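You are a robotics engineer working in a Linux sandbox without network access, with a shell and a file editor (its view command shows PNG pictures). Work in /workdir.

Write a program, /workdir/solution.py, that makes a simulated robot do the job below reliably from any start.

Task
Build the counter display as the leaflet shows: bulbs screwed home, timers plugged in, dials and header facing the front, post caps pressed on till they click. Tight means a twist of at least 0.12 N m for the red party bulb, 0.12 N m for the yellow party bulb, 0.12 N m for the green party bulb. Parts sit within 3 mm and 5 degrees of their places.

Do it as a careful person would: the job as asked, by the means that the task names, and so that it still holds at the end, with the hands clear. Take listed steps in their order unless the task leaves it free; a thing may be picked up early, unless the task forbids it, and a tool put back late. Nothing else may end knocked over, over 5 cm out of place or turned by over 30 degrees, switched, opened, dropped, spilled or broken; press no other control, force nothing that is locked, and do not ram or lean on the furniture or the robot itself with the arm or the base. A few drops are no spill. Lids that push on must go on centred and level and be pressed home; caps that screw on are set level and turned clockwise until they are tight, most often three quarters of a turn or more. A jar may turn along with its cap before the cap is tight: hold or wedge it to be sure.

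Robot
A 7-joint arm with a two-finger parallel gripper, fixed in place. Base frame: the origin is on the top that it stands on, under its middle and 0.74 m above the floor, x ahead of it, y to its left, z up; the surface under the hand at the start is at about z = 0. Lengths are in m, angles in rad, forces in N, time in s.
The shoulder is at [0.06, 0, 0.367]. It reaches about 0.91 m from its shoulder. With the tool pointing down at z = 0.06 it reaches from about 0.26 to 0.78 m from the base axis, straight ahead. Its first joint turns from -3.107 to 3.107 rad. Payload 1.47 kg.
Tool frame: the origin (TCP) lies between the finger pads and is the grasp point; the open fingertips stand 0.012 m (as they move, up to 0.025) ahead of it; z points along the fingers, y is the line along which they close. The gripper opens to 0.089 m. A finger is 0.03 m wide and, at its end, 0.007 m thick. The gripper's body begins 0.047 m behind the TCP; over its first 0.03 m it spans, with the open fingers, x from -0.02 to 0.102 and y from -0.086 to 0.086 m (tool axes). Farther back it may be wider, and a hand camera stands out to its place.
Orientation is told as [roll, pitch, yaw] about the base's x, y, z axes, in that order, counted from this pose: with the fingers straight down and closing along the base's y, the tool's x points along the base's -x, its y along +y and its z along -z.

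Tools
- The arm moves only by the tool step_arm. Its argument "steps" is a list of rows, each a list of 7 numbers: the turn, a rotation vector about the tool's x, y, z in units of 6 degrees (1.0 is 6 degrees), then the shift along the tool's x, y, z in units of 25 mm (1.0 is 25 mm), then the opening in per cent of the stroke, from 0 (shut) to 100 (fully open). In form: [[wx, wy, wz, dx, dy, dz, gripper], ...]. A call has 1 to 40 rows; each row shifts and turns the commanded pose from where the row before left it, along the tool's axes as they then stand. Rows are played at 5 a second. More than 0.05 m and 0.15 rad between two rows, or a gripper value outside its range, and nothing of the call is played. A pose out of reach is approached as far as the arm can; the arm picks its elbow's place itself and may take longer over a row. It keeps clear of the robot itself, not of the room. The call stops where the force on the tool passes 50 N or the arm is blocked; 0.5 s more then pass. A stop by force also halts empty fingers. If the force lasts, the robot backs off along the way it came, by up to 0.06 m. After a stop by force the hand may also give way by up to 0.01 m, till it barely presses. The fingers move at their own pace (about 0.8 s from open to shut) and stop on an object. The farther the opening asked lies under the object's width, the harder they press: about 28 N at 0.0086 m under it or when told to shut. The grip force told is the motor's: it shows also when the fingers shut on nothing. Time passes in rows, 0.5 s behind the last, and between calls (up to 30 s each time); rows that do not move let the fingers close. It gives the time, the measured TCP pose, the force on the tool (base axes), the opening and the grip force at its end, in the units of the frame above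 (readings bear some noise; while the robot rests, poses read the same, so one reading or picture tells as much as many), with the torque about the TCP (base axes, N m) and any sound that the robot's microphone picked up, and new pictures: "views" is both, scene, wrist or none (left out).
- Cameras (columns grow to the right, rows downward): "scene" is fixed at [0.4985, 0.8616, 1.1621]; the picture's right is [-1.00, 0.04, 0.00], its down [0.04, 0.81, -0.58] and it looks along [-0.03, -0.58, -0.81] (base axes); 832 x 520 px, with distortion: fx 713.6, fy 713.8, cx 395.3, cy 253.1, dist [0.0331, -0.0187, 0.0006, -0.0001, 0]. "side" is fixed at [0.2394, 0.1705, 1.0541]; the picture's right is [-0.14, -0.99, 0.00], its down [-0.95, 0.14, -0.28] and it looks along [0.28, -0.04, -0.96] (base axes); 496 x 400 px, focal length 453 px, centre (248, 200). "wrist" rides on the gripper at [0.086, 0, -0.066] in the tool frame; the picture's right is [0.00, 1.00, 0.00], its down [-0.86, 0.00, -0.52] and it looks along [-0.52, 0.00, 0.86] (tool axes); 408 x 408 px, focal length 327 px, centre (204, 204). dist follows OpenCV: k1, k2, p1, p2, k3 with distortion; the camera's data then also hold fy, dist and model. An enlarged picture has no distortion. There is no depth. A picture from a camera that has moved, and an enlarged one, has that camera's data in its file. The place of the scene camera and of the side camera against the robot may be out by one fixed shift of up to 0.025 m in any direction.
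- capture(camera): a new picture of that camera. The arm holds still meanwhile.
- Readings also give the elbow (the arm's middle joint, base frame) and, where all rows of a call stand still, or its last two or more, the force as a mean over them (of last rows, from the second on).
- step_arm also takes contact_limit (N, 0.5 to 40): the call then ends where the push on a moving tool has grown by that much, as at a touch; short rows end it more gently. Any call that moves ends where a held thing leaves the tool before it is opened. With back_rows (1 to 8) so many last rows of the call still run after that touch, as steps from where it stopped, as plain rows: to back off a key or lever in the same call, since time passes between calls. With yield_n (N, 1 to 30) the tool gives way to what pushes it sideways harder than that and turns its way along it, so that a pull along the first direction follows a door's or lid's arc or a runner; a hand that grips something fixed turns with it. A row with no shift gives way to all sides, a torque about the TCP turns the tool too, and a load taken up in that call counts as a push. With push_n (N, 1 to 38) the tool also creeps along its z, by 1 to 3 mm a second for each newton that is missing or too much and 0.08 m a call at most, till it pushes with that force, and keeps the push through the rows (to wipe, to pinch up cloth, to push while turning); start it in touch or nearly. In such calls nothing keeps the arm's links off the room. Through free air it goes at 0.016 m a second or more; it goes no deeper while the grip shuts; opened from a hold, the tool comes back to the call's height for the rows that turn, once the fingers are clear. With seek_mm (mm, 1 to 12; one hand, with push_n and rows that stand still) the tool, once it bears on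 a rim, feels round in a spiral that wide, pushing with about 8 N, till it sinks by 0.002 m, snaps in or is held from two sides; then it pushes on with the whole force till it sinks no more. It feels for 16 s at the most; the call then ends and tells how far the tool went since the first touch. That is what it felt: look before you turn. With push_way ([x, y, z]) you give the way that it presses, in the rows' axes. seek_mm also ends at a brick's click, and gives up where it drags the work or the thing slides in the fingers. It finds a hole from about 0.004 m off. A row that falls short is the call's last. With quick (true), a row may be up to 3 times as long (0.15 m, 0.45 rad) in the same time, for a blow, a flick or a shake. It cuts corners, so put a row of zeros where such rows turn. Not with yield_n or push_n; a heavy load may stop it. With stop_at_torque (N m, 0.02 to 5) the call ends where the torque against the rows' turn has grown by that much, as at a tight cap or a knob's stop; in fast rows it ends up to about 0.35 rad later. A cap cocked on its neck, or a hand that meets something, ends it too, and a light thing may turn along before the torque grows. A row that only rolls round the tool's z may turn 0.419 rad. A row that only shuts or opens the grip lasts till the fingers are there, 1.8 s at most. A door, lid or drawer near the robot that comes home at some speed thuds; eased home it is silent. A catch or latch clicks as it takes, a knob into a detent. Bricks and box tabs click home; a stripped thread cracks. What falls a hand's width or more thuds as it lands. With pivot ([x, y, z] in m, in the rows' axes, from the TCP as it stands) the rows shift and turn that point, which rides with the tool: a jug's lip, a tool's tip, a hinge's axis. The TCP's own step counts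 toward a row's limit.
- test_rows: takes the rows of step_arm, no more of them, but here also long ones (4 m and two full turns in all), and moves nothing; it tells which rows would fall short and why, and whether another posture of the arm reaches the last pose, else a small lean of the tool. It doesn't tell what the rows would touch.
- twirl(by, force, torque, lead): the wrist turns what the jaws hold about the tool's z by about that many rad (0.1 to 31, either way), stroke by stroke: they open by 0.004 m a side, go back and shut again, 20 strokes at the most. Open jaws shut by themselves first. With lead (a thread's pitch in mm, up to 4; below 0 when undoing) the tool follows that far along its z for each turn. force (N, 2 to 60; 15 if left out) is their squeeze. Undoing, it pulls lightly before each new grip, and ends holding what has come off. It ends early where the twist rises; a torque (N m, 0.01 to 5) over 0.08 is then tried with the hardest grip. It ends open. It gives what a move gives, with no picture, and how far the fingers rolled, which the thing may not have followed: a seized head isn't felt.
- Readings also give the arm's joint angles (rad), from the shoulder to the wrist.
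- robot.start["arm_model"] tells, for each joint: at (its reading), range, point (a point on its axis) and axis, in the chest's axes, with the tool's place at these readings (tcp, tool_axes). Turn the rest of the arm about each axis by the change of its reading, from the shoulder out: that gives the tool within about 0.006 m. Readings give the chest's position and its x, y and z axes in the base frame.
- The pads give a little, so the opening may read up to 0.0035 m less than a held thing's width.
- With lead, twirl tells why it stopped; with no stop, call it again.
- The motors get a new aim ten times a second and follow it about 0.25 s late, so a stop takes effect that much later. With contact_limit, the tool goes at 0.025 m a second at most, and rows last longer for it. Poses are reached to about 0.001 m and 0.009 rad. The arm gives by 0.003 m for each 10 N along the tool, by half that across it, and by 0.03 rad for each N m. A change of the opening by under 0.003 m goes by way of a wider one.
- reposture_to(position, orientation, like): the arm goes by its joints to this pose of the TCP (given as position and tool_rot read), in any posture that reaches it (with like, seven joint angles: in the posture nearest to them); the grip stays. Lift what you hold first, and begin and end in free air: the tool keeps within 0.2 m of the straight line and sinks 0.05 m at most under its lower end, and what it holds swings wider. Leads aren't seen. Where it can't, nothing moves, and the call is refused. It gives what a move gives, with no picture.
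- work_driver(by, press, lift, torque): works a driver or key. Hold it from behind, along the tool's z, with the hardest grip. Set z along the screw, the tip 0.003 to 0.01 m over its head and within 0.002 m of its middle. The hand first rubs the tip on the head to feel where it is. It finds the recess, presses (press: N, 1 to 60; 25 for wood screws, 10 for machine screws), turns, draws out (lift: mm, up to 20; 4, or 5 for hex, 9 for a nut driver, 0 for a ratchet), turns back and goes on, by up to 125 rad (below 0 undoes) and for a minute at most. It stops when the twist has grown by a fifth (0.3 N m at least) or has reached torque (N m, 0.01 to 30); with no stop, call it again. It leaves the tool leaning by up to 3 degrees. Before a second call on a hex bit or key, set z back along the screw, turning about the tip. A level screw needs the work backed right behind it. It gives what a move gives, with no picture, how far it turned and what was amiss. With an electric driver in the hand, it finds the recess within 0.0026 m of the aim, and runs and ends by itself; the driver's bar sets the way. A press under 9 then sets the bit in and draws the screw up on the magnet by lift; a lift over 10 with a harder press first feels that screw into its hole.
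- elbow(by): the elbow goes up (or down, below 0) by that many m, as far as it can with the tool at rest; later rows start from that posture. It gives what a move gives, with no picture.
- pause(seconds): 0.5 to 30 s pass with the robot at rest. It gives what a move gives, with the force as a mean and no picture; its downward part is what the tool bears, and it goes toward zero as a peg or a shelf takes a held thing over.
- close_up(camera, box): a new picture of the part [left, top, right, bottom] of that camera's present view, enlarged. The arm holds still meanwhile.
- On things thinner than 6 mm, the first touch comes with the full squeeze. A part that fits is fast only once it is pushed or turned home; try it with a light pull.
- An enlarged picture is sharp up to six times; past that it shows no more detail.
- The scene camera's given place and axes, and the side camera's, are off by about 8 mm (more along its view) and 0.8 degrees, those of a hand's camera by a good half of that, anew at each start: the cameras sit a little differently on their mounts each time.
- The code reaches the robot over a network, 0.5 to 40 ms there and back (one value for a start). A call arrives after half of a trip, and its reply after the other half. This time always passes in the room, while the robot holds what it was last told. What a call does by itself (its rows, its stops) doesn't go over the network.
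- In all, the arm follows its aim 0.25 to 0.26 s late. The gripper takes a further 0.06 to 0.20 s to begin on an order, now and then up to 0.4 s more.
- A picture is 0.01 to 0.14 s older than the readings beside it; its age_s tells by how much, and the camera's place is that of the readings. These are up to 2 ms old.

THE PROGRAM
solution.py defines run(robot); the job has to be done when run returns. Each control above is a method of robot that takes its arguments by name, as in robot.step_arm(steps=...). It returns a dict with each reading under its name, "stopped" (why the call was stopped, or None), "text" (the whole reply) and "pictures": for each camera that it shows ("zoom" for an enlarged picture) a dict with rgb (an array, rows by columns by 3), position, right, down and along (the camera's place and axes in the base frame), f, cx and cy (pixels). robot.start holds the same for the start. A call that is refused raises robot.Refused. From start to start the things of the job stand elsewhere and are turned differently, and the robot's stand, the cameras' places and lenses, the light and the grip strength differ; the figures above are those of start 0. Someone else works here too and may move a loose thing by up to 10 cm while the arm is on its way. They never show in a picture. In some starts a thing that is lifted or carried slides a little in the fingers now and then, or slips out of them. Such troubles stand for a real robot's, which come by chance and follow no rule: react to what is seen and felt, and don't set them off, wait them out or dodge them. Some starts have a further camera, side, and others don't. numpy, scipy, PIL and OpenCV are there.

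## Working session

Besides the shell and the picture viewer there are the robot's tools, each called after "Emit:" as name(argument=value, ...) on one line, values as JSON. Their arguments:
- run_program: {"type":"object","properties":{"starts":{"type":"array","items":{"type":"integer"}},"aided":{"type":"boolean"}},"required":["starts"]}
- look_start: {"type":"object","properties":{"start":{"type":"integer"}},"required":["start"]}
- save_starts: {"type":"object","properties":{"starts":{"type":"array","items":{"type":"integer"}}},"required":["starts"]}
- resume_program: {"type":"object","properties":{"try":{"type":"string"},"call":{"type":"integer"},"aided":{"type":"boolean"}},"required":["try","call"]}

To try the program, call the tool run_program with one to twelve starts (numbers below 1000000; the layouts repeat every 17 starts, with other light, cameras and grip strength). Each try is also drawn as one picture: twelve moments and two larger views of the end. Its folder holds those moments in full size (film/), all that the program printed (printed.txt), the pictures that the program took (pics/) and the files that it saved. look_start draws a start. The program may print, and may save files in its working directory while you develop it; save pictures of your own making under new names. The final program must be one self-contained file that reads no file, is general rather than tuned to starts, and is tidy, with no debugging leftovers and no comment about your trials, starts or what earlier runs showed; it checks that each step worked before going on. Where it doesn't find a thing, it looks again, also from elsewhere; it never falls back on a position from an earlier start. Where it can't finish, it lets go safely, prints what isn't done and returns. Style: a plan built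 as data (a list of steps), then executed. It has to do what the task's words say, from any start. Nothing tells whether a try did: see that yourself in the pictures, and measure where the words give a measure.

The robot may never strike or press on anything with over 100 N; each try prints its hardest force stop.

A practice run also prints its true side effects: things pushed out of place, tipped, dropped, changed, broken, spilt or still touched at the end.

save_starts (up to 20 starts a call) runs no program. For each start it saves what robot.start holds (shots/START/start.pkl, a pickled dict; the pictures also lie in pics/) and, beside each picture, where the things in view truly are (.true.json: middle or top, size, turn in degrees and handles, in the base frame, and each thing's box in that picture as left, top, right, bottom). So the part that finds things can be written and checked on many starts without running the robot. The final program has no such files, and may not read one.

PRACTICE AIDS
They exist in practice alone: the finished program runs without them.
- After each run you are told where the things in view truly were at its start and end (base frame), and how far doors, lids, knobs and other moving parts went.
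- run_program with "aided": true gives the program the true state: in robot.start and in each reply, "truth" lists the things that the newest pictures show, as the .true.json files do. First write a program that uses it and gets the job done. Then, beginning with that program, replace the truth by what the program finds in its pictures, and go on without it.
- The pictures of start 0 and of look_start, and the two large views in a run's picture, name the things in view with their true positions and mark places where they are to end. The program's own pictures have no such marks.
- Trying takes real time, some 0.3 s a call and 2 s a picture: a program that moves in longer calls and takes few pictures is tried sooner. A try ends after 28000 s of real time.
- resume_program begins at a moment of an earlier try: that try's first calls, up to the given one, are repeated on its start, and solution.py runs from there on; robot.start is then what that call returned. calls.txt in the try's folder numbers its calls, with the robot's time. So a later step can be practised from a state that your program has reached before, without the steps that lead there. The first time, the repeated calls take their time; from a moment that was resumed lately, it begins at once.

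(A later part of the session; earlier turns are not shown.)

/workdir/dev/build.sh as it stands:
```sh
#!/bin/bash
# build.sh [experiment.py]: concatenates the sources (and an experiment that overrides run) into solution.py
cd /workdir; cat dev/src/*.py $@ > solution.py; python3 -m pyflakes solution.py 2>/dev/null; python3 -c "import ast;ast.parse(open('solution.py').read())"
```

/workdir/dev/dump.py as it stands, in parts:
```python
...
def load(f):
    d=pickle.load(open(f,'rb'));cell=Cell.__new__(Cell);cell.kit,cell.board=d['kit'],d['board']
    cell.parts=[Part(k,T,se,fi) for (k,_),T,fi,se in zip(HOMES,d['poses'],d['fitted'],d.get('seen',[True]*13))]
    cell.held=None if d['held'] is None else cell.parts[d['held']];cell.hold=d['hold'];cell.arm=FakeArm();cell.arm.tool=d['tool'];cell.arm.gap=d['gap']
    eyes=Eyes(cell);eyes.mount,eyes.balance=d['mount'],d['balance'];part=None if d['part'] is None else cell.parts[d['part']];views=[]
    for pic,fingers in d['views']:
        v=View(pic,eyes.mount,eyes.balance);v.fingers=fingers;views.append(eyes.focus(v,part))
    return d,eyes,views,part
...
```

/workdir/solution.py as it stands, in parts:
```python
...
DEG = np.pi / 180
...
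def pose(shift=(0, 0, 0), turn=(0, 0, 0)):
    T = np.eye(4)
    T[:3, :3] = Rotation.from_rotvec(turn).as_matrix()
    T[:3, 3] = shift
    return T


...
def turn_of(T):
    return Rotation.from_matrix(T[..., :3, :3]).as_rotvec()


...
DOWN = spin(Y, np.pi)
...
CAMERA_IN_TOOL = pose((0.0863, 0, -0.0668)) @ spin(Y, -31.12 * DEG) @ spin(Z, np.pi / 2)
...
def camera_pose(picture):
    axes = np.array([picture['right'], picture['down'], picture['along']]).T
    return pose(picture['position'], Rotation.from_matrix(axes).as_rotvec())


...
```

```bash
cd /workdir; cat dev/aid.py; cat dev/brief.py; cat dev/ed.py
```

```text
import pickle,time,traceback
np.set_printoptions(suppress=True,precision=1,linewidth=170)
LAY=[(.4428,.0809,-135),(.4074,.0452,-135),(.256,.12,-90),(.256,.32,-90),(.256,-.18,-90),(.256,.02,-90)]
NAMES={**{k:c+' party bulb' for c,k in BULBS.items()},**{k:c+' price ticket' for c,k in TICKETS.items()},TIMER:'dial timer',POST:'grooved post',HEADER:'header board',CAP:'post cap'}
MID={Bulb:.0392,Timer:.028,Ticket:.018,Post:.0885,Header:.065,Cap:.009}
MAXCALLS,MAXREAL=900,3600
class Runaway(Exception): pass
def ticket_no(tag):
    import os
    for i in range(99):
        try: os.mkdir('/tmp/var_%s_%d'%(tag,i));return i
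        except FileExistsError: pass
class Spy:
    """Logs what truly happens."""
    def __init__(self,robot):
        self._r=robot;self.start=robot.start;self.Refused=robot.Refused;self.n=0;self.things=[dict(t) for t in robot.start.get('truth',[])];self.rel=None;self.time=0;self.builder=None;self.t0=time.time();self.pics=0
    def __getattr__(self,name):
        f=getattr(self._r,name)
        def call(**kw):
            if self.n>MAXCALLS or time.time()-self.t0>MAXREAL: raise Runaway()
            self.n+=1;self.pics+=name in('capture','close_up')
            try: r=f(**kw)
            except self.Refused as e: print('  ~refused',self.n,name,str(e)[:200]);raise
            self.watch(name,r);return r
        return call
    def kit(self,p): 
        K=self.builder.cell.board;return (1000*apply(inv(K),p)).round() if K is not None else p
    def watch(self,name,r):
        self.time=r.get('time',self.time)
        if r.get('heard'): print('  ~heard',self.n,name,r['heard'])
        if r.get('stopped') and 'as much as was asked' not in r['stopped'] and 'torque asked' not in r['stopped']: print('  ~stopped',self.n,name,r['stopped'][:150])
        if 'truth' not in r: return
        cell=self.builder.cell;arm=cell.arm
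        tool=pose(r['position'], Rotation.from_euler('xyz', r['tool_rot']).as_rotvec()) @ DOWN if 'position' in r else arm.tool
        held=cell.held;used=set()
        if held is None: self.rel=None
        for t in r['truth']:
            same=[(norm(np.subtract(o['centre'],t['centre'])),i) for i,o in enumerate(self.things) if o['name']==t['name'] and i not in used]
            rel=apply(inv(tool),t['centre'])
            inhand=held is not None and NAMES[held.kind]==t['name'] and norm(rel-apply(cell.hold,MID[type(held.kind)]*Z))<0.035
            if inhand and self.rel is not None: i=self.rel[0]
            else:
                same=[x for x in same if self.rel is None or x[1]!=self.rel[0]] or same
                if not same or (min(same)[0]>0.03 and len([o for o in self.things if o['name']==t['name']])<sum(NAMES[k]==t['name'] for k,_ in HOMES)): self.things.append(dict(t));used.add(len(self.things)-1);continue
                i=min(same)[1]
            used.add(i);o=self.things[i];d=norm(np.subtract(o['centre'],t['centre']))
            if inhand:
                if self.rel is None: self.rel=(i,rel)
                if norm(rel-self.rel[1])>0.0025: print('  ~slide',self.n,name,t['name'],(1000*(rel-self.rel[1])).round(1),'tilt',t['tilt']);self.rel=(i,rel)
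            elif (d>0.0045 or abs(t['tilt']-o['tilt'])>3) and name!='twirl': print('  ~moved',self.n,name,'t=%.0f'%self.time,t['name'],self.kit(o['centre']),'->',self.kit(t['centre']),'yaw',o['yaw'],t['yaw'],'tilt',t['tilt'],'tcp',self.kit(tool[:3,3]))
            self.things[i]=dict(t)
    def off(self,part,goal):
        c=apply(goal,MID[type(part.kind)]*Z);t=min([t for t in self.things if t['name']==NAMES[part.kind]],key=lambda t:norm(c-t['centre']));return 1000*self.builder.cell.kit[:3,:3].T@(t['centre']-c)
    def err(self,part):
        c=apply(part.pose,MID[type(part.kind)]*Z);ts=[t for t in self.things if t['name']==NAMES[part.kind]]
        if not ts: return ''
        t=min(ts,key=lambda t:norm(c-t['centre']));yaw=np.arctan2(part.pose[1,0],part.pose[0,0])
        per=2*np.pi/len(part.kind.alike);dy=(yaw-t['yaw']*DEG+per/2)%per-per/2
        return 'err %s yaw %s tilt %.1f/%d'%(1000*self.builder.cell.kit[:3,:3].T@(c-t['centre']),'-' if isinstance(part.kind,Bulb) else round(dy/DEG),tilt_of(part.pose)/DEG,t['tilt'])
def wrap_method(cls,name,after):
    f=getattr(cls,name)
    def g(self,*a,**k):
        r=f(self,*a,**k);after(self,r,*a);return r
    setattr(cls,name,g)
SPY=None;LAST={};DUMP=[]
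_fit=fit
def fit(*a,**k):
    LAST['fit']=r=_fit(*a,**k);return r
_View=View.__init__
def _vi(self,picture,*a):
    _View(self,picture,*a);self.n=SPY.n if SPY else 0;self.picture=picture
View.__init__=_vi
def dump(tag,eyes,views,part):
    cell=eyes.cell;ix=lambda p:None if p is None else cell.parts.index(p)
    pickle.dump(dict(tag=tag,views=[(v.picture,v.fingers) for v in views],mount=eyes.mount,balance=eyes.balance,kit=cell.kit,board=cell.board,poses=[p.pose for p in cell.parts],fitted=[p.fitted for p in cell.parts],seen=[p.seen for p in cell.parts],part=ix(part),held=ix(cell.held),hold=cell.hold,tool=cell.arm.tool,gap=cell.arm.gap,truth=[dict(t) for t in SPY.things]),open('d%04d_%s%s.pkl'%(views[0].n,tag,'' if part is None else ix(part)),'wb'))
_track=Eyes.track
def track(self,part,view):
    dump('spot',self,[view],part);r=_track(self,part,view);q=settle([view],part.kind,part.pose,0)[1]
    print(' spot',view.n,NAMES[part.kind],r,SPY.err(part),'sup %.2f n %d'%(q.support,q.count));return r
Eyes.track=track
_spot=Eyes.spot
def spot(self,part,view,tried):
    t=time.process_time();r=_spot(self,part,view,tried);print(' find',view.n,NAMES[part.kind],r,SPY.err(part),'cpu %.1f'%(time.process_time()-t));return r
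Eyes.spot=spot
_study=Eyes.study
def study(self,part,centre):
    n=SPY.n;t=time.process_time();r=_study(self,part,centre);vs=[v for v in DUMP if v.n>n];vs and dump('study',self,vs,part);q=settle(vs,part.kind,part.pose,0)[1]
    print(' study',n,'-',SPY.n,NAMES[part.kind],r,'at',SPY.kit(centre),'views',len(vs),SPY.err(part),'sup %.2f n %d'%(q.support,q.count),'cpu %.0f'%(time.process_time()-t));return r
Eyes.study=study
_view=Eyes.view
def view_(self,box=None):
    v=_view(self,box);DUMP.append(v);del DUMP[:-4];return v
Eyes.view=view_
_ch=Eyes.check_hold
def ch(self,r,*a):
    h=self.cell.hold;_ch(self,r,*a);cell=self.cell;h2=cell.hold;cell.hold=h;dump('hold',self,[v for v in DUMP if v.n>=r.n],cell.held);cell.hold=h2
    cell.held.pose=self.arm.tool@cell.hold
    print(' hold',r.n,'foot shift',1000*(cell.hold-h)[:3,3],'turn',turn_of(cell.hold@inv(h))/DEG,SPY.err(cell.held),'sup %.2f n %d'%(LAST['fit'].support,LAST['fit'].count));return r
Eyes.check_hold=ch
_cp=Eyes.check_plinth
def cp(self,view):
    k=self.cell.kit;r=_cp(self,view);d=1000*(inv(k)@self.cell.kit)[:2,3]
    if norm(d)>0.5 or LAST['fit'].support<0.5: print('  plinth',d,'sup %.2f n %d'%(LAST['fit'].support,LAST['fit'].count))
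    return r
Eyes.check_plinth=cp
wrap_method(Builder,'choose',lambda s,r,step:print(' choose',SPY.n,'lean %d seat %d roll %d w %d'%(round(tilt_of(r[1].on(r[0].pose)@DOWN)/DEG),round(tilt_of(r[1].tool@DOWN)/DEG),round(r[1].tip/DEG),1000*r[1].width),'' if r[2] is None else 'stopover %s tilt %d'%(SPY.kit(r[2][:3,3]),tilt_of(r[2])/DEG)))
wrap_method(Builder,'push_in',lambda s,r,step,mouth:print(' sunk',SPY.n,'%.1f of %.1f'%(1000*s.sunk(mouth),1000*step.kind.depth)))
_play=Arm.play
def play(self,rows,**k):
    r=_play(self,rows,**k)
    if 'stop_at_torque' in k: print(' stroke' if r else ' tight',SPY.n,'twist %.2f'%self.twist,'F',self.force,'gap %.1f'%(1000*self.gap),'q7 %.2f'%self.q[6],'tcp',1000*apply(inv(SPY.builder.cell.kit),self.tool[:3,3]),[t['centre'][2] for t in SPY.things if 'bulb' in t['name'] and norm(t['centre']-self.tool[:3,3])<.04])
    return r
Arm.play=play
_mis=misplacement
_insp=Eyes.inspect
def insp(self,part,goal):
    n=SPY.n;r=_insp(self,part,goal);vs=[v for v in DUMP if v.n>n];dump('confirm',self,vs,part);print(' confirm',SPY.n,r,'views',len(vs),'%.2f'%LAST.pop('mis',9),SPY.err(part),'true off',SPY.off(part,goal),'sup %.2f n %d'%(LAST['fit'].support,LAST['fit'].count));return r
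Eyes.inspect=insp
def misplacement(*a):
    LAST['mis']=r=_mis(*a);return r
_put=Builder.put
def put(self,*a,**k):
    r=_put(self,*a,**k)
    if not r: print('  touch',SPY.n,'foot',1000*apply(inv(self.cell.kit),(self.arm.tool@self.cell.hold)[:3,3]),'goal',1000*apply(inv(self.cell.kit),a[-1][:3,3]),'F',self.arm.force)
    return r
Builder.put=put
wrap_method(Eyes,'align',lambda s,r,views:len(views)==6 and print(' align',len(views),'sup %.2f n %d'%(r.support,r.count),'kit',1000*s.cell.kit[:2,3],'%.2f'%(np.arctan2(s.cell.kit[1,0],s.cell.kit[0,0])/DEG),'mount',1000*s.mount[:3,3],1000*turn_of(s.mount)))
def setup(robot):
    global SPY
    SPY=Spy(robot);SPY.builder=b=Builder(SPY);return b
_perform=Builder.perform
def perform(self,step,tries=10):
    if ONLY and not any(w in step.title for w in ONLY): return True
    print('==',step.title,'call',SPY.n,'t=%.0f'%SPY.time)
    r=_perform(self,step,tries)
    if not r and self.cell.held: self.set_down(self.taken_from)
    return True
Builder.perform=perform
def run(robot):
    builder=setup(robot);plan=make_plan();bad=[]
    try:
        builder.eyes.survey(HOMES)
        for step in plan: builder.perform(step)
        if all(s.state=='done' for s in plan):
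            print('== look over call',SPY.n)
            for step in builder.look_over(plan): builder.perform(step,1 if step.state=='started' else 10)
        builder.stand_back()
    except Exception as e: traceback.print_exc(file=__import__('sys').stdout,limit=-3);bad.append(repr(e))
    print(' '*2900+'NOT DONE',[s.title for s in plan if s.state!='done' and (not ONLY or any(w in s.title for w in ONLY))],bad,'calls',SPY.n,'real',round(time.time()-SPY.t0),'cpu',round(time.process_time()),'pics',SPY.pics)
ONLY=()
"""compact view of a run's log: only what is out of the ordinary"""
import sys,re,glob,os
LIM=int(os.environ.get('LIM',3))
import numpy as np
def vec(l,key):
    m=re.search(key+r' \[([^\]]*)\]',l);return np.array(m.group(1).split(),float) if m else np.zeros(3)
for r in sys.argv[1:]:
  for d in sorted(glob.glob('/workdir/runs/%03d_start%s'%(int(r.split(':')[0]),(r+':*').split(':')[1]))):
    print('#####',d);head=head0=None;CNT={};began=False;pend=[];streak=0
    for l in open(d+'/printed.txt'):
        l=re.sub(r' +',' ',l.rstrip());s=l.strip()
        if not s: continue
        if s.startswith('=='): head=head0=s;began=True;continue
        w=s.split()[0];show=True
        if w=='spot': show=(' False ' in s and began) or (' True ' in s and np.abs(vec(s,'err')).max()>(2 if began else 8))
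        elif w=='hold': show=np.abs(vec(s,'err')).max()>1.5 or np.abs(vec(s,'shift')).max()>2.5 or np.abs(vec(s,'turn')).max()>3
        elif w=='confirm': show=' False ' in s or 'views 1' not in s or float(s.split()[5])>0.7 or np.abs(vec(s,'true off')).max()>1.5
        elif w=='choose': show='stopover' in s
        elif w=='stroke': show=np.abs(vec(s,'F')).max()>6
        elif w=='tight': show=False
        elif w in('find','study'): show=' False ' in s or np.abs(vec(s,'err')).max()>(7 if w=='find' else 2)
        elif w=='sunk': a=s.split();show=abs(float(a[2])-float(a[4]))>(5 if a[4]=='19.0' else 2)
        elif w=='plinth': show=np.abs(vec(s,'plinth')).max()>1.3
        elif w=='~heard': show='snap' not in s
        elif w=='align': show=float(s.split()[3])<0.85
        elif w=='touch': show=not(head and ('ticket' in head or 'header' in head) and abs((vec(s,'foot')-vec(s,'goal'))[2])<0.9 and 2.5<abs((vec(s,'foot')-vec(s,'goal'))[0])<10)
        if 'torque grew' in s: show=False
        if w in('spot','find','study') and ' False ' in s:
            streak+=1;show=show and streak<6 and w!='find' and not(w=='spot' and streak>1)
        elif 'nowhere' not in s:
            if streak>5: print('   (%d failed looks)'%streak)
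            streak=0
        if w=='~heard' and 'thud' in s: show=False
        l=l.replace('; the commanded pose is now the measured one','').replace(' step_arm','').replace(' price','').replace(' party','')
        if show:
            key=(head0,w if w[0]=='~' or w in('stroke','touch','spot','find','study','hold','confirm') else s);CNT[key]=CNT.get(key,0)+1;show=CNT[key]<=LIM
        if show:
            if head: print(head);head=None
            print(l[:175])
def sub(f,a,b,n=1):
    f={'0':'00_head','1':'10_kin','2':'20_arm','3':'30_vision','4':'40_kit','5':'50_parts','6':'60_cell','7':'70_eyes','8':'80_build','9':'90_main'}.get(f,f)
    f='/workdir/dev/aid.py' if f=='aid' else '/workdir/dev/src/%s.py'%f
    s=open(f).read(); assert a in s,(f,a); open(f,'w').write(s.replace(a,b,n))
def cut(f,a,b,new):
    """replace from a up to (not including) b"""
    f={'0':'00_head','1':'10_kin','2':'20_arm','3':'30_vision','4':'40_kit','5':'50_parts','6':'60_cell','7':'70_eyes','8':'80_build','9':'90_main'}.get(f,f)
    f='/workdir/dev/aid.py' if f=='aid' else '/workdir/dev/src/%s.py'%f
    s=open(f).read(); i=s.index(a); j=s.index(b,i) if b else len(s); open(f,'w').write(s[:i]+new+s[j:])
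```

```bash
cd /workdir; for s in 40 41 48; do echo "#### $s"; awk '/== slot in the red/,/== stand up the left/' runs/026_start$s/printed.txt | sed 's/  */ /g; s/; the commanded pose is now the measured one//; s/ price//; s/ step_arm//' | cut -c1-150 | grep -v '^ spot.*True' | head -90; done
```

```text
#### 40
== slot in the red ticket call 226 t=439
 choose 230 lean 9 seat 10 roll 0 w 50 
 hold 240 foot shift [-1.4 -0.5 0.1] turn [-0. 0.5 -0.2] err [-1.6 -0.2 -0.6] yaw 0 tilt 0.3/1 sup 0.72 n 117
 touch 243 foot [-72.7 -66. 43.4] goal [-72. -66. 37.2] F [ 0. -0.7 0. ]
 hold 246 foot shift [0. 0. 0.] turn [-0.1 -0. -0.1] err [-1.4 -0.5 -1.1] yaw 0 tilt 0.5/1 sup 0.70 n 114
 touch 249 foot [-73.6 -65.7 43.6] goal [-72. -65.3 37.2] F [-0.5 -0.3 0.3]
 hold 252 foot shift [ 0.1 0. -0. ] turn [-0.1 0.1 -0.1] err [-0.9 -0.9 -1.5] yaw 0 tilt 0.3/1 sup 0.72 n 117
 touch 255 foot [-72.1 -67.9 40.8] goal [-72. -66.7 37.2] F [-0.4 0.5 0.6]
 sunk 256 10.0 of 9.2
 confirm 262 True views 1 0.14 err [-0.2 0.1 0.4] yaw 0 tilt 0.6/0 true off [ 0.2 -0.2 -0. ] sup 0.99 n 67
== slot in the yellow ticket call 262 t=498
 choose 267 lean 2 seat 0 roll 0 w 3 
 touch 279 foot [ -1.8 -66.8 46.6] goal [ -9.1 -66. 46.2] F [-0.2 -0.8 -0.8]
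 sunk 282 9.9 of 9.2
 confirm 286 True views 1 0.23 err [-1.3 0. -0.5] yaw -1 tilt 0.5/0 true off [ 1. -0.7 -0. ] sup 0.96 n 65
== slot in the green ticket call 286 t=540
 choose 291 lean 3 seat 0 roll 0 w 3 
 ~slide 303 green ticket [-1.7 -0.1 3.6] tilt 13
 touch 305 foot [ 71.9 -65.9 45.4] goal [ 62.9 -66. 46.2] F [-1.6 -1.1 0.2]
 touch 306 foot [ 71.6 -66.2 46.1] goal [ 62.9 -66. 46.2] F [-1.7 -0.4 0.4]
 touch 308 foot [ 72.6 -65.7 39.1] goal [ 73.1 -66. 38. ] F [0.1 1.2 0.9]
 sunk 311 5.2 of 9.2
 touch 317 foot [-244.6 44. 13.3] goal [-245.4 44.1 -1. ] F [ 0.7 -0.9 0.4]
slot in the green ticket: it does not find its groove
 choose 324 lean 2 seat 0 roll 0 w 3 
 touch 338 foot [ 70.3 -66.6 45.7] goal [ 62.9 -66. 46.2] F [-0.4 -1.1 -0.2]
 sunk 341 9.3 of 9.2
 confirm 345 True views 1 0.09 err [-0.3 -0.1 -0.2] yaw 0 tilt 0.4/0 true off [ 0.4 0.1 -0. ] sup 0.97 n 66
== stand up the left post call 345 t=644
#### 41
== slot in the red ticket call 232 t=464
 choose 237 lean 24 seat 24 roll 0 w 3 
 touch 249 foot [-75.2 -66.1 45.9] goal [-62.9 -66. 46.2] F [-0.9 -0.7 -0.7]
 touch 250 foot [-74.9 -66. 45.5] goal [-62.9 -66. 46.2] F [0.1 0.1 0.8]
 touch 251 foot [-75.4 -66.1 42.9] goal [-76.3 -66. 40.2] F [-1.9 0.5 0.5]
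 touch 252 foot [-74.2 -65.8 42.3] goal [-76.3 -66. 38. ] F [-2.9 -0.1 2.2]
 touch 257 foot [-245. 113.2 9.1] goal [-245. 113.2 -0.9] F [-0.1 -0.4 1.2]
slot in the red ticket: it does not find its groove
 choose 264 lean 24 seat 24 roll 0 w 3 
 touch 277 foot [-70.2 -66. 45.8] goal [-62.9 -66. 46.2] F [-1.1 1.5 1.1]
 sunk 280 9.1 of 9.2
 ~refused 283 reposture_to it found no way there; nothing moved
 confirm 286 True views 1 0.24 err [-0.4 0.5 0.3] yaw 0 tilt 0.2/0 true off [ 0.6 0.1 -0. ] sup 1.00 n 68
== slot in the yellow ticket call 286 t=555
 choose 291 lean 12 seat 12 roll 0 w 3 
 plinth [1.1 0.3] sup 1.00 n 44
 touch 303 foot [ -3.1 -65.9 46.7] goal [ 9.1 -66. 46.2] F [-0.9 -0.7 -0.3]
 touch 304 foot [ -0.1 -65.7 47.3] goal [ 9.1 -66. 46.2] F [-2. -0.5 0.5]
 touch 305 foot [ 0.6 -65.8 46.7] goal [ 9.1 -66. 46.2] F [-1.6 0.6 0.4]
 sunk 308 9.2 of 9.2
 confirm 312 True views 1 0.31 err [0.4 0.4 0.8] yaw -1 tilt 0.5/0 true off [-0.5 0. 0. ] sup 0.99 n 67
== slot in the green ticket call 312 t=600
 choose 318 lean 12 seat 12 roll 0 w 3 
 touch 330 foot [ 68.9 -65.5 48.8] goal [ 68.7 -66. 46.2] F [-1.8 -0.9 0.1]
 touch 333 foot [ 70.2 -66. 46.1] goal [ 81.1 -65. 46.2] F [-2.3 -0.5 -0.4]
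 touch 334 foot [ 73.2 -65.8 46. ] goal [ 81.1 -65. 46.2] F [-3.8 -0.1 0.6]
 touch 335 foot [ 71.9 -65.6 41.4] goal [ 71.8 -65. 40.2] F [-2.3 -0.8 1.4]
 touch 336 foot [ 72.3 -66. 37.7] goal [ 71.8 -65. 38. ] F [-4.1 -0.9 0.3]
 sunk 337 8.7 of 9.2
 confirm 341 True views 1 0.36 err [0.2 0. 1.1] yaw -1 tilt 1.0/0 true off [-0.4 -0.1 0. ] sup 0.99 n 67
== stand up the left post call 341 t=650
#### 48
== slot in the red ticket call 236 t=482
 choose 241 lean 24 seat 24 roll 0 w 3 
 plinth [-0.6 1.2] sup 1.00 n 55
 ~slide 254 red ticket [0.3 0. 2.6] tilt 16
 touch 254 foot [-72.6 -66.3 45.8] goal [-81.1 -66. 46.2] F [-0.1 -0.4 1. ]
 touch 255 foot [-72.6 -66.4 45.8] goal [-81.1 -66. 46.2] F [ 0.9 -0.9 0.7]
 sunk 260 5.9 of 9.2
 touch 266 foot [-244.7 112.1 12.3] goal [-244.6 112.7 -0.9] F [ 0.4 -0.6 0.4]
slot in the red ticket: it does not find its groove
 choose 273 lean 24 seat 24 roll 0 w 3 
 touch 285 foot [-69.3 -66.2 53.9] goal [-68.7 -66. 46.2] F [-0.2 -0.1 0.6]
 touch 287 foot [-69. -67.1 54.3] goal [-68.7 -67. 46.2] F [0.3 0.6 1.3]
 touch 289 foot [-68. -65. 54.3] goal [-68.7 -65. 46.2] F [ 0. -0.1 0.6]
 touch 291 foot [-69.3 -66.5 54.1] goal [-68.7 -66. 46.2] F [0.4 0.1 1.6]
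 touch 293 foot [-74.1 -66. 58. ] goal [-81.1 -66. 58.3] F [-0.1 -1.5 -0.4]
 touch 294 foot [-71.1 -65.8 51.4] goal [-72.6 -66. 52.2] F [ 0.6 -1.7 0.4]
 touch 295 foot [-71. -66.1 48.3] goal [-72.6 -66. 38. ] F [ 0. -0.8 0.5]
 touch 300 foot [-246.1 112.9 22. ] goal [-246.2 112.5 19. ] F [-0.1 -1.2 1.1]
slot in the red ticket: it does not find its groove
 spot 305 red ticket False err [-1.7 1.1 13. ] yaw 0 tilt 0.1/0 sup 0.29 n 26
 spot 305 red ticket False err [-1.7 1.1 13. ] yaw 0 tilt 0.1/0 sup 0.29 n 26
 study 305 - 312 red ticket True at [-244. 113. 35.] views 2 err [-0.5 0.2 0. ] yaw -180 tilt 0.0/0 sup 0.92 n 87 cpu 4
 find 305 red ticket True err [-0.5 0.2 0. ] yaw -180 tilt 0.0/0 cpu 4.4
 choose 314 lean 24 seat 24 roll 0 w 3 
 touch 327 foot [-71.7 -66. 46.2] goal [-81.1 -66. 46.2] F [ 0.1 -1.2 0.7]
 touch 328 foot [-71.7 -65.9 45.9] goal [-81.1 -66. 46.2] F [-0.4 -1.4 0. ]
 sunk 331 9.5 of 9.2
 confirm 337 True views 1 0.17 err [-0.6 -0.4 0.3] yaw -180 tilt 0.8/0 true off [ 0.3 0.2 -0. ] sup 1.00 n 63
== slot in the yellow ticket call 337 t=667
 choose 342 lean 22 seat 20 roll 0 w 50 
 hold 351 foot shift [-1.3 -0.1 -0.9] turn [-0. 2.2 -0.1] err [-0.4 -1. -0.4] yaw 0 tilt 1.9/1 sup 0.98 n 125
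 touch 354 foot [ -0.2 -65.7 44.9] goal [ 0. -66. 37.2] F [0.5 0.6 0.6]
 hold 357 foot shift [-0. -0. 0.1] turn [-0. -0.1 -0.1] err [-1. -1.6 -0.2] yaw 0 tilt 0.3/1 sup 0.98 n 126
 touch 360 foot [ -0.3 -65.1 44.9] goal [ 0. -65.3 37.2] F [ 1.1 0. -0.3]
 hold 363 foot shift [ 0. 0. -0.1] turn [-0.1 -0. -0. ] err [-1.2 -0.8 0.3] yaw 0 tilt 0.1/0 sup 0.97 n 124
 touch 366 foot [ 0.1 -67.3 42.9] goal [ 0. -66.7 37.2] F [-2.8 0.1 1. ]
 touch 372 foot [-244.3 181. 10. ] goal [-244.2 181.2 -1.4] F [-1. 0.2 1.5]
slot in the yellow ticket: it does not find its seat
 choose 379 lean 22 seat 20 roll 0 w 50 
 hold 387 foot shift [-0.3 -0.1 -1.4] turn [ 0. 2.4 -0.1] err [-1. -1.4 0.4] yaw 1 tilt 2.5/2 sup 0.96 n 119
 touch 390 foot [ -0.1 -67.1 42.7] goal [ 0. -66. 37.2] F [-2. 0.7 0.7]
 hold 393 foot shift [-0. -0. 0.] turn [ 0. -0. -0.1] err [-1. -1.5 0.3] yaw 0 tilt 0.1/0 sup 1.00 n 110
 touch 396 foot [ 0. -65.4 44.8] goal [ 0. -65.3 37.2] F [-0.1 0.2 -0.3]
 hold 399 foot shift [-0. 0. 0.] turn [-0. -0.1 -0. ] err [-1. -0.8 0.4] yaw 0 tilt 0.4/1 sup 1.00 n 110
 touch 402 foot [ -0.1 -66.1 44.7] goal [ 0. -66.7 37.2] F [-0.4 0.1 1. ]
 touch 408 foot [-245.2 180.9 10.1] goal [-244.9 181.2 -1.2] F [0. 0.6 0.6]
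slot in the yellow ticket: it does not find its seat
 choose 415 lean 22 seat 20 roll 0 w 50 
 hold 423 foot shift [-1.3 0.1 -0.4] turn [-0.1 2.5 0.1] err [-1. -1.6 -0.3] yaw 0 tilt 2.3/2 sup 0.96 n 135
 touch 426 foot [ 0.1 -65.2 44.7] goal [ 0. -66. 37.2] F [0.3 0.1 0.3]
 hold 429 foot shift [ 0.1 0. -0.2] turn [-0.2 -0.6 0.1] err [-0.9 -1.1 0.1] yaw 0 tilt 0.9/1 sup 0.93 n 123
 touch 432 foot [ 0.2 -64.8 44.6] goal [ 0. -65.3 37.2] F [ 0.4 -0.9 1.3]
 hold 435 foot shift [ 0. 0. -0.] turn [-0.1 0. 0. ] err [-1. -1. -0.3] yaw 0 tilt 0.2/1 sup 0.96 n 125
 sunk 439 8.6 of 9.2
 confirm 445 True views 1 0.48 err [-0. -0.2 0.4] yaw 1 tilt 1.9/0 true off [-0.7 0.4 -0. ] sup 1.00 n 43
== slot in the green ticket call 445 t=847
 choose 451 lean 18 seat 20 roll 0 w 50 
 hold 461 foot shift [-0.7 -0.1 -1. ] turn [-0.1 2.3 -0. ] err [-0.4 -1.1 -0.5] yaw 0 tilt 2.3/2 sup 0.98 n 126
 touch 464 foot [ 72.5 -65.8 44.8] goal [ 72. -66. 37.2] F [0.5 0.2 1. ]
 hold 467 foot shift [-0. 0. -0.] turn [-0.1 -0.1 -0. ] err [-0.6 -0.9 -0.4] yaw 0 tilt 0.4/1 sup 0.98 n 126
 ~slide 469 green ticket [ 1.1 -0.1 2.6] tilt 0
 touch 470 foot [ 71.9 -65. 47.1] goal [ 72. -65.3 37.2] F [0.5 0.7 1.3]
 hold 473 foot shift [0.8 0. 2. ] turn [-0.1 -0.2 -0. ] err [-0.8 -1.4 0.6] yaw 0 tilt 0.4/1 sup 0.98 n 128
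 touch 476 foot [ 71.7 -67.9 40.5] goal [ 72. -66.7 37.2] F [-0.5 0.3 -0.9]
 sunk 477 8.4 of 9.2
 confirm 483 True views 1 0.51 err [-0.8 0.7 1.4] yaw 1 tilt 1.9/0 true off [ 0.3 -0.3 -0. ] sup 1.00 n 43
== stand up the left post call 483 t=908
```

```bash
cd /workdir; grep -n -B6 -A6 "slide.*close_up" runs/026_start34/printed.txt | sed 's/  */ /g; s/; the commanded pose is now the measured one//; s/ price//; s/ step_arm//' | cut -c1-160 | head -60; sed -n 1,3p runs/026_start34/calls.txt | cut -c1-200
```

```text
22- spot 13 post cap False err [ 0.1 -0.7 0. ] yaw 0 tilt 0.0/0 sup 1.00 n 16
23- study 21 - 28 post cap True at [-301. -38. 35.] views 2 err [-0.2 -1. 0. ] yaw 0 tilt 0.0/0 sup 0.92 n 85 cpu 7
24- find 13 post cap True err [-0.2 -1. 0. ] yaw 0 tilt 0.0/0 cpu 7.2
25-== screw in the red bulb call 28 t=79
26- choose 30 lean 0 seat 0 roll 0 w 45 
27- spot 34 red party bulb True err [-0.3 -1. 0.4] yaw - tilt 0.0/0 sup 1.00 n 48
28: ~slide 42 close_up red party bulb [ 1.3 0. -3.1] tilt 1
29- hold 41 foot shift [ 1. -0.3 -3.2] turn [ 0.4 -1.3 0. ] err [-0.9 -1.1 0.9] yaw - tilt 1.2/1 sup 0.64 n 100
30- ~slide 43 red party bulb [-0.7 0.8 3.7] tilt 1
31- touch 44 foot [-72.7 4. 56.1] goal [-72. 5. 56.5] F [ 1. 3.7 -0.7]
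32- sunk 47 7.4 of 11.5
33- stroke 54 twist 0.01 F [ 3.7 -4.4 0.9] gap 44.2 q7 1.39 tcp [-70.7 7.8 107.3] [0.09]
34- stroke 58 twist 0.00 F [ 2.2 -4.2 1.4] gap 44.2 q7 1.37 tcp [-70.7 7.3 104.6] [0.088]
--
41- ~stopped 79 stopped in row 3: the torque grew by the amount asked
42- tight 79 twist -0.21 F [ 0.6 1.1 -0.2] gap 44.2 q7 -0.61 tcp [-72.4 5.9 105.4] [0.083]
43- confirm 84 True views 1 0.55 err [-0.7 -0.7 1.1] yaw - tilt 0.3/0 true off [0.5 0.6 0.5] sup 0.90 n 61
44-== screw in the yellow bulb call 84 t=189
45- choose 86 lean 15 seat 15 roll 0 w 45 
46- spot 89 yellow party bulb True err [ 0.5 -0.5 0.4] yaw - tilt 0.4/0 sup 0.94 n 61
47: ~slide 97 close_up yellow party bulb [ 2. 0.5 -3.1] tilt 1
48- hold 96 foot shift [ 1.9 -0.1 -3.3] turn [ 0.3 -0.2 0. ] err [ 0.4 -0. 0.5] yaw - tilt 0.3/1 sup 0.84 n 138
49- plinth [0.7 0.3] sup 1.00 n 73
50- ~slide 98 yellow party bulb [-2.4 -0.2 3.6] tilt 1
51- sunk 102 8.4 of 11.5
52- stroke 111 twist 0.03 F [ 3.9 -6. -0.4] gap 44.1 q7 1.28 tcp [ 1.6 6.5 105.8] [0.09]
53- stroke 115 twist 0.02 F [-1.9 -2.9 1.7] gap 44.5 q7 1.27 tcp [ 0.6 5.3 104.9] [0.088]
--
60- ~stopped 136 stopped in row 3: the torque grew by the amount asked
61- tight 136 twist -0.16 F [-0.3 1.1 0.5] gap 44.4 q7 -0.54 tcp [ 0.8 5.4 105.8] [0.083]
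62- confirm 141 True views 1 0.33 err [ 0. -0.6 0.4] yaw - tilt 0.3/0 true off [-0.1 0.2 0.5] sup 0.98 n 52
63-== screw in the green bulb call 141 t=294
64- choose 143 lean 0 seat 0 roll 0 w 45 
65- spot 146 green party bulb True err [ 0. -0.4 0.3] yaw - tilt 0.0/0 sup 1.00 n 48
66: ~slide 154 close_up green party bulb [ 2.6 1. -3.5] tilt 0
67- hold 153 foot shift [ 1.8 -0. -3.9] turn [ 0.1 -0.8 -0. ] err [ 0.1 -0.5 0.6] yaw - tilt 1.2/0 sup 0.80 n 56
68- plinth [ 0.6 -0.2] sup 0.96 n 68
69- ~slide 155 green party bulb [-1.9 -1. 4. ] tilt 1
70- sunk 159 7.5 of 11.5
71- stroke 168 twist 0.02 F [ -2.4 -11.7 -0.3] gap 44.5 q7 1.45 tcp [ 74.8 4.8 107.1] [0.09]
72- stroke 172 twist 0.04 F [-4.8 3.8 -0.3] gap 43.7 q7 1.45 tcp [ 73.2 2.9 103.6] [0.088]
--
79- ~stopped 193 stopped in row 3: the torque grew by the amount asked
80- tight 193 twist -0.20 F [-0.4 0.5 1.1] gap 44.8 q7 -0.74 tcp [ 74.5 3.3 105.1] [0.083]
81- confirm 198 True views 1 0.76 err [-0.4 0.1 -0.2] yaw - tilt 1.6/0 true off [ 1.5 -1.4 0.5] sup 0.91 n 60
82-== plug in the left timer call 198 t=396
83- choose 200 lean 0 seat 0 roll 0 w 52 
84- spot 203 dial timer True err [ 0.1 -0.4 -0. ] yaw 0 tilt 0.8/0 sup 0.84 n 86
85: ~slide 210 close_up dial timer [ 2.6 0.7 -2.4] tilt 1
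86- hold 209 foot shift [ 2.3 0.1 -4. ] turn [-0.2 -0.1 0. ] err [-0.3 -0.7 0.8] yaw 0 tilt 0.3/1 sup 0.41 n 60
87- ~slide 211 dial timer [-2.6 -0.5 2.7] tilt 1
88- touch 212 foot [-148.1 -19.6 53.2] goal [-148. -22. 50.] F [ 1.6 -0.3 -2.5]
89- sunk 214 11.0 of 19.0
90- ~heard 222 snap
91- confirm 226 True views 1 0.25 err [-0.2 -0.5 0.6] yaw 0 tilt 0.3/0 true off [ 0.3 0.1 -0. ] sup 0.83 n 85
92-== plug in the right timer call 226 t=463
93- choose 228 lean 16 seat 15 roll 0 w 52 
94- spot 231 dial timer True err [-0.1 -0.4 0.1] yaw 0 tilt 0.7/0 sup 0.80 n 81
95: ~slide 238 close_up dial timer [ 2.2 0.5 -4.3] tilt 1
96- hold 237 foot shift [ 3.5 0.1 -4. ] turn [-0.2 0.9 0.1] err [-0.3 -0.2 0.2] yaw 0 tilt 1.0/1 sup 0.40 n 54
1 0.1 s capture
2 6.4 s reposture_to
3 6.4 s capture
```

```bash
cd /workdir; cat dev/src/10_kin.py | head -70; ls shots | tr '\n' ' '
```

```text
# ---------------------------------------------------------------- the robot's body and what it must keep clear of

STROKE = 0.089
CAMERA_IN_TOOL = pose((0.0863, 0, -0.0668)) @ spin(Y, -31.12 * DEG) @ spin(Z, np.pi / 2)


def tip_reach(gap):
    """How far the fingertips stand ahead of the tool's origin at this opening."""
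    return np.sqrt(0.055 ** 2 - (gap / 2 - 0.009) ** 2) - 0.030


def grid(xs, ys, zs, radius):
    return [(*centre, radius) for centre in itertools.product(xs, ys, zs)]


def finger_balls(gap):
    """The pads, the ribs on their backs, the two pivots and the knuckle of either finger."""
    tip, half = tip_reach(gap), gap / 2
    knuckle = np.arcsin((half - 0.009) / 0.055) + 27 * DEG
    parts = (((-0.012, -0.004, 0.004, 0.012), half + 0.004, tip - np.arange(0.004, 0.04, 0.007), 0.004),
             ((-0.003, 0.003), half + 0.0105, tip - np.arange(0.012, 0.04, 0.007), 0.0035),
             ((-0.007, 0.007), half + 0.011, [tip - 0.046], 0.009),
             ((-0.004, 0.004), half + 0.025, [tip - 0.061], 0.011),
             ((-0.002, 0.002), 0.035 + 0.048 * np.sin(knuckle), [0.048 * np.cos(knuckle) - 0.091], 0.009),
             ((0,), 0.035 + 0.03 * np.sin(knuckle + 0.1), [0.03 * np.cos(knuckle + 0.1) - 0.091], 0.011))
    return np.array([ball for xs, out, zs, radius in parts for ball in grid(xs, (-out, out), zs, radius)])


PALM_BALLS = np.array(
    grid((-0.011, 0.011), np.linspace(-0.042, 0.042, 6), (-0.057,), 0.010)
    + grid((0,), (-0.03, 0, 0.03), (-0.075,), 0.025)
    + grid((0,), (-0.025, 0, 0.025), (-0.095, -0.122), 0.033)
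    + grid((-0.040,), (-0.008, 0.008), (-0.085, -0.105), 0.019)
    + [(0.093, 0, -0.079, 0.022), (0.072, 0, -0.102, 0.010), (0.056, 0, -0.114, 0.010), (0, -0.05, -0.15, 0.014),
       (0, 0, -0.160, 0.045), (0, 0, -0.200, 0.047), (0, 0, -0.247, 0.055)])


def hand_balls(gap):
    """The hand as balls (x, y, z, radius) in the tool frame."""
    return np.vstack([finger_balls(gap), PALM_BALLS])


def finger_blocks(gap):
    """The fingers as they hide things from the hand camera."""
    tip = tip_reach(gap)
    return [block((0, side * (gap / 2 + out), tip - back), half) for side in (-1, 1) for out, back, half in (
        (0.004, 0.020, (0.0165, 0.0045, 0.021)), (0.012, 0.040, (0.012, 0.009, 0.017)),
        (0.030, 0.070, (0.018, 0.026, 0.020)))]


def block(centre, half, rounding=0.0):
    """A box with rounded edges; `half` does not include the rounding."""
    return pose(centre), np.array(half, float), rounding


def moved(T, blocks):
    return [(T @ B, half, rounding) for B, half, rounding in blocks]


def distances(points, B, half, rounding):
    """How far points are outside a block."""
    x, y, z = np.moveaxis(np.abs((points - B[:3, 3]) @ B[:3, :3]) - half, -1, 0)
    outside = np.sqrt(np.maximum(x, 0) ** 2 + np.maximum(y, 0) ** 2 + np.maximum(z, 0) ** 2)
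    return outside + np.minimum(np.maximum(np.maximum(x, y), z), 0) - rounding


def clearance(centres, radii, blocks):
    """The least gap to the blocks for each of n sets of balls (n, k, 3)."""
    least = np.ones(len(centres))
    if len(centres):
0 1 10 11 12 13 14 15 16 2 20 21 3 30 31 37 4 5 6 7 8 9 
```

Emit:
save_starts(starts=[34,36,37,40,41,48,35,38,39,42,43,44])

```text
shots/34: start.pkl, pics/000_scene.true.json, pics/000_wrist.true.json, pics/000_side.true.json
shots/36: start.pkl, pics/000_scene.true.json, pics/000_wrist.true.json, pics/000_side.true.json
shots/37: start.pkl, pics/000_scene.true.json, pics/000_wrist.true.json, pics/000_side.true.json
shots/40: start.pkl, pics/000_scene.true.json, pics/000_wrist.true.json, pics/000_side.true.json
shots/41: start.pkl, pics/000_scene.true.json, pics/000_wrist.true.json, pics/000_side.true.json
shots/48: start.pkl, pics/000_scene.true.json, pics/000_wrist.true.json, pics/000_side.true.json
shots/35: start.pkl, pics/000_scene.true.json, pics/000_wrist.true.json, pics/000_side.true.json
shots/38: start.pkl, pics/000_scene.true.json, pics/000_wrist.true.json, pics/000_side.true.json
shots/39: start.pkl, pics/000_scene.true.json, pics/000_wrist.true.json, pics/000_side.true.json
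shots/42: start.pkl, pics/000_scene.true.json, pics/000_wrist.true.json, pics/000_side.true.json
shots/43: start.pkl, pics/000_scene.true.json, pics/000_wrist.true.json, pics/000_side.true.json
shots/44: start.pkl, pics/000_scene.true.json, pics/000_wrist.true.json, pics/000_side.true.json
```

```bash
cd /workdir; bash dev/build.sh; cat > dev/t_cam.py <<'E'
import sys,pickle,glob,os
sys.path.insert(0,'/workdir')
from solution import *
np.set_printoptions(suppress=True,precision=2,linewidth=170)
for s in sorted(map(int,os.listdir('/workdir/shots'))):
    r=pickle.load(open('/workdir/shots/%d/start.pkl'%s,'rb'))
    tool=pose(r['position'], Rotation.from_euler('xyz', r['tool_rot']).as_rotvec()) @ DOWN
    p=r['pictures']['wrist'];C=inv(tool)@camera_pose(p)
    d=inv(CAMERA_IN_TOOL)@C
    am=r['arm_model']
    print(s,1000*C[:3,3],'dev',1000*d[:3,3],turn_of(d)/DEG,'f',p['f'],p['cx'],p['cy'],p['rgb'].shape,list(r['pictures']),np.array(r['position']),np.array(r['chest position']) if 'chest position' in r else '')
print(r.keys());print({k:v for k,v in p.items() if k!='rgb'})
E
python dev/t_cam.py
```

```text
0 [ 86.2   0.6 -66.9] dev [ 0.6   0.14 -0.03] [ 0.07 -0.   -0.  ] f 327.1 204.0 204.0 (408, 408, 3) ['scene', 'wrist', 'side'] [ 0.31 -0.21  0.27] [ 0.   -0.    0.37]
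1 [ 86.2   -0.47 -66.8 ] dev [-0.47  0.09  0.05] [-0.06  0.1  -0.06] f 327.1 204.0 204.0 (408, 408, 3) ['scene', 'wrist', 'side'] [0.46 0.08 0.37] [-0.   -0.    0.37]
2 [ 86.5  -0.4 -66.8] dev [-0.4  -0.17 -0.1 ] [ 0.07  0.07 -0.05] f 327.1 204.0 204.0 (408, 408, 3) ['scene', 'wrist', 'side'] [0.45 0.11 0.32] [ 0.   -0.    0.37]
3 [ 86.1  -0.4 -67.1] dev [-0.4   0.33 -0.15] [ 0.02 -0.02  0.01] f 327.1 204.0 204.0 (408, 408, 3) ['scene', 'wrist', 'side'] [0.04 0.42 0.37] [0.   0.   0.37]
4 [ 86.3  -0.8 -66.8] dev [-0.8  0.   0. ] [ 0.    0.09 -0.03] f 327.1 204.0 204.0 (408, 408, 3) ['scene', 'wrist', 'side'] [0.39 0.22 0.36] [0.   0.   0.37]
5 [ 86.3  -0.8 -66.8] dev [-0.8  0.   0. ] [-0.1  -0.06  0.08] f 327.1 204.0 204.0 (408, 408, 3) ['scene', 'wrist', 'side'] [0.46 0.13 0.34] [0.   0.   0.37]
6 [ 87.    0.  -66.7] dev [ 0.   -0.65 -0.28] [-0.01 -0.03 -0.01] f 327.1 204.0 204.0 (408, 408, 3) ['scene', 'wrist', 'side'] [ 0.46 -0.06  0.3 ] [-0.    0.    0.37]
7 [ 85.6  -0.5 -66.9] dev [-0.5   0.65  0.28] [ 0.05 -0.04  0.03] f 327.1 204.0 204.0 (408, 408, 3) ['scene', 'wrist', 'side'] [ 0.47 -0.25  0.27] [-0.   -0.    0.37]
8 [ 86.3  -0.7 -66.8] dev [-0.7  0.  -0. ] [ 0.   -0.09  0.07] f 327.1 204.0 204.0 (408, 408, 3) ['scene', 'wrist', 'side'] [0.25 0.26 0.3 ] [-0.   -0.    0.37]
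9 [ 86.    0.  -66.8] dev [-0.    0.26  0.16] [0.05 0.   0.12] f 327.1 204.0 204.0 (408, 408, 3) ['scene', 'wrist', 'side'] [ 0.44 -0.14  0.31] [-0.   -0.    0.37]
10 [ 86.    0.2 -66.9] dev [0.2  0.31 0.07] [0.03 0.09 0.07] f 327.1 204.0 204.0 (408, 408, 3) ['scene', 'wrist', 'side'] [0.32 0.32 0.29] [-0.   -0.    0.37]
11 [ 86.    -0.57 -67.  ] dev [-0.57  0.36 -0.02] [-0.03  0.06 -0.  ] f 327.1 204.0 204.0 (408, 408, 3) ['scene', 'wrist', 'side'] [0.46 0.03 0.33] [-0.    0.    0.37]
12 [ 86.    0.1 -66.8] dev [0.1  0.26 0.16] [0.03 0.06 0.09] f 327.1 204.0 204.0 (408, 408, 3) ['scene', 'wrist', 'side'] [0.02 0.43 0.29] [-0.    0.    0.37]
13 [ 86.3  -0.9 -67.1] dev [-0.9   0.16 -0.26] [-0.04  0.02 -0.12] f 327.1 204.0 204.0 (408, 408, 3) ['scene', 'wrist', 'side'] [0.3  0.34 0.3 ] [-0.   -0.    0.37]
14 [ 86.3   0.7 -67. ] dev [ 0.7   0.1  -0.17] [-0.12  0.02  0.1 ] f 327.1 204.0 204.0 (408, 408, 3) ['scene', 'wrist', 'side'] [0.44 0.3  0.34] [0.   0.   0.37]
15 [ 86.6   0.3 -66.9] dev [ 0.3  -0.21 -0.24] [-0.05  0.01 -0.03] f 327.1 204.0 204.0 (408, 408, 3) ['scene', 'wrist', 'side'] [0.2  0.37 0.33] [-0.    0.    0.37]
16 [ 86.9  -0.2 -66.8] dev [-0.2  -0.51 -0.31] [ 0.   -0.08 -0.  ] f 327.1 204.0 204.0 (408, 408, 3) ['scene', 'wrist', 'side'] [0.33 0.34 0.31] [-0.   -0.    0.37]
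20 [ 85.7  -0.2 -67.2] dev [-0.2   0.72 -0.03] [-0.07  0.05 -0.06] f 327.1 204.0 204.0 (408, 408, 3) ['scene', 'wrist', 'side'] [0.09 0.35 0.3 ] [ 0.   -0.    0.37]
21 [ 87.1  -0.6 -67.3] dev [-0.6  -0.43 -0.84] [ 0.06 -0.03 -0.12] f 327.1 204.0 204.0 (408, 408, 3) ['scene', 'wrist', 'side'] [0.38 0.32 0.31] [-0.    0.    0.37]
30 [ 87.1   0.5 -67.3] dev [ 0.5  -0.43 -0.84] [-0.08  0.08 -0.04] f 327.1 204.0 204.0 (408, 408, 3) ['scene', 'wrist', 'side'] [0.41 0.04 0.37] [-0.    0.    0.37]
31 [ 86.2  -0.7 -67.3] dev [-0.7   0.34 -0.38] [-0.06 -0.11  0.04] f 327.1 204.0 204.0 (408, 408, 3) ['scene', 'wrist', 'side'] [0.46 0.04 0.3 ] [-0.   -0.    0.37]
34 [ 84.5   0.4 -63.5] dev [ 0.4  -0.16  3.76] [-0.02 -0.02  0.05] f 327.1 204.0 204.0 (408, 408, 3) ['scene', 'wrist', 'side'] [0.3  0.43 0.29] [0.   0.   0.37]
35 [ 86.7  -0.4 -67. ] dev [-0.4  -0.24 -0.38] [0.07 0.01 0.09] f 327.1 204.0 204.0 (408, 408, 3) ['scene', 'wrist', 'side'] [0.31 0.36 0.26] [-0.   -0.    0.37]
36 [ 87.1  -0.1 -67. ] dev [-0.1  -0.58 -0.58] [-0.11 -0.01 -0.06] f 327.1 204.0 204.0 (408, 408, 3) ['scene', 'wrist', 'side'] [0.45 0.09 0.28] [0.   0.   0.37]
37 [ 86.6  -0.6 -67. ] dev [-0.6  -0.15 -0.33] [-0.13  0.02 -0.11] f 327.1 204.0 204.0 (408, 408, 3) ['scene', 'wrist', 'side'] [0.47 0.22 0.36] [0.   0.   0.37]
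38 [ 87.     0.07 -66.9 ] dev [ 0.07 -0.55 -0.45] [-0.01  0.1   0.01] f 327.1 204.0 204.0 (408, 408, 3) ['scene', 'wrist', 'side'] [ 0.46 -0.07  0.34] [0.   0.   0.37]
39 [ 85.9  -0.6 -66.9] dev [-0.6   0.39  0.12] [ 0.   -0.08 -0.02] f 327.1 204.0 204.0 (408, 408, 3) ['scene', 'wrist', 'side'] [0.48 0.19 0.26] [-0.    0.    0.37]
40 [ 86.4   0.3 -67. ] dev [ 0.3   0.02 -0.22] [-0.04 -0.01  0.01] f 327.1 204.0 204.0 (408, 408, 3) ['scene', 'wrist', 'side'] [0.36 0.15 0.31] [-0.    0.    0.37]
41 [ 85.9   0.2 -67.1] dev [ 0.2   0.5  -0.05] [-0.08  0.02  0.01] f 327.1 204.0 204.0 (408, 408, 3) ['scene', 'wrist', 'side'] [0.46 0.06 0.35] [-0.   -0.    0.37]
42 [ 86.9  -0.4 -66.9] dev [-0.4  -0.46 -0.4 ] [-0.    0.01  0.01] f 327.1 204.0 204.0 (408, 408, 3) ['scene', 'wrist', 'side'] [ 0.48 -0.18  0.29] [0.   0.   0.37]
43 [ 86.8  -0.2 -67.1] dev [-0.2  -0.27 -0.52] [-0.03  0.12 -0.01] f 327.1 204.0 204.0 (408, 408, 3) ['scene', 'wrist', 'side'] [0.44 0.3  0.32] [-0.   -0.    0.37]
44 [ 86.6   0.4 -67.1] dev [ 0.4  -0.1  -0.41] [-0.04 -0.01 -0.03] f 327.1 204.0 204.0 (408, 408, 3) ['scene', 'wrist', 'side'] [ 0.45 -0.13  0.36] [0.   0.   0.37]
48 [ 87.4   0.5 -66.3] dev [ 0.5  -1.2  -0.14] [0.01 0.01 0.03] f 327.1 204.0 204.0 (408, 408, 3) ['scene', 'wrist', 'side'] [0.46 0.04 0.33] [-0.    0.    0.37]
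dict_keys(['stopped', 'text', 'time', 'position', 'tool_rot', 'force', 'ft_torque', 'finger_gap', 'grasp_force', 'joint angles', 'elbow', 'chest position', 'chest axes', 'pictures', 'arm_model'])
{'position': array([0.37, 0.04, 0.39]), 'right': array([0., 1., 0.]), 'down': array([ 0.86, -0.  ,  0.52]), 'along': array([ 0.52,  0.  , -0.86]), 'f': 327.1, 'cx': 204.0, 'cy': 204.0, 'age_s': 0.039}
```

Emit:
save_starts(starts=[51,68,85,102,119,1000,1001,1002,5003,20004,77777,123456,234567,345678,456789,567890,678901,789012,890123,999999])

```text
shots/51: start.pkl, pics/000_scene.true.json, pics/000_wrist.true.json, pics/000_side.true.json
shots/68: start.pkl, pics/000_scene.true.json, pics/000_wrist.true.json, pics/000_side.true.json
shots/85: start.pkl, pics/000_scene.true.json, pics/000_wrist.true.json, pics/000_side.true.json
shots/102: start.pkl, pics/000_scene.true.json, pics/000_wrist.true.json, pics/000_side.true.json
shots/119: start.pkl, pics/000_scene.true.json, pics/000_wrist.true.json, pics/000_side.true.json
shots/1000: start.pkl, pics/000_scene.true.json, pics/000_wrist.true.json, pics/000_side.true.json
shots/1001: start.pkl, pics/000_scene.true.json, pics/000_wrist.true.json, pics/000_side.true.json
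shots/1002: start.pkl, pics/000_scene.true.json, pics/000_wrist.true.json, pics/000_side.true.json
shots/5003: start.pkl, pics/000_scene.true.json, pics/000_wrist.true.json, pics/000_side.true.json
shots/20004: start.pkl, pics/000_scene.true.json, pics/000_wrist.true.json, pics/000_side.true.json
shots/77777: start.pkl, pics/000_scene.true.json, pics/000_wrist.true.json, pics/000_side.true.json
shots/123456: start.pkl, pics/000_scene.true.json, pics/000_wrist.true.json, pics/000_side.true.json
shots/234567: start.pkl, pics/000_scene.true.json, pics/000_wrist.true.json, pics/000_side.true.json
shots/345678: start.pkl, pics/000_scene.true.json, pics/000_wrist.true.json, pics/000_side.true.json
shots/456789: start.pkl, pics/000_scene.true.json, pics/000_wrist.true.json, pics/000_side.true.json
shots/567890: start.pkl, pics/000_scene.true.json, pics/000_wrist.true.json, pics/000_side.true.json
shots/678901: start.pkl, pics/000_scene.true.json, pics/000_wrist.true.json, pics/000_side.true.json
shots/789012: start.pkl, pics/000_scene.true.json, pics/000_wrist.true.json, pics/000_side.true.json
shots/890123: start.pkl, pics/000_scene.true.json, pics/000_wrist.true.json, pics/000_side.true.json
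shots/999999: start.pkl, pics/000_scene.true.json, pics/000_wrist.true.json, pics/000_side.true.json
```

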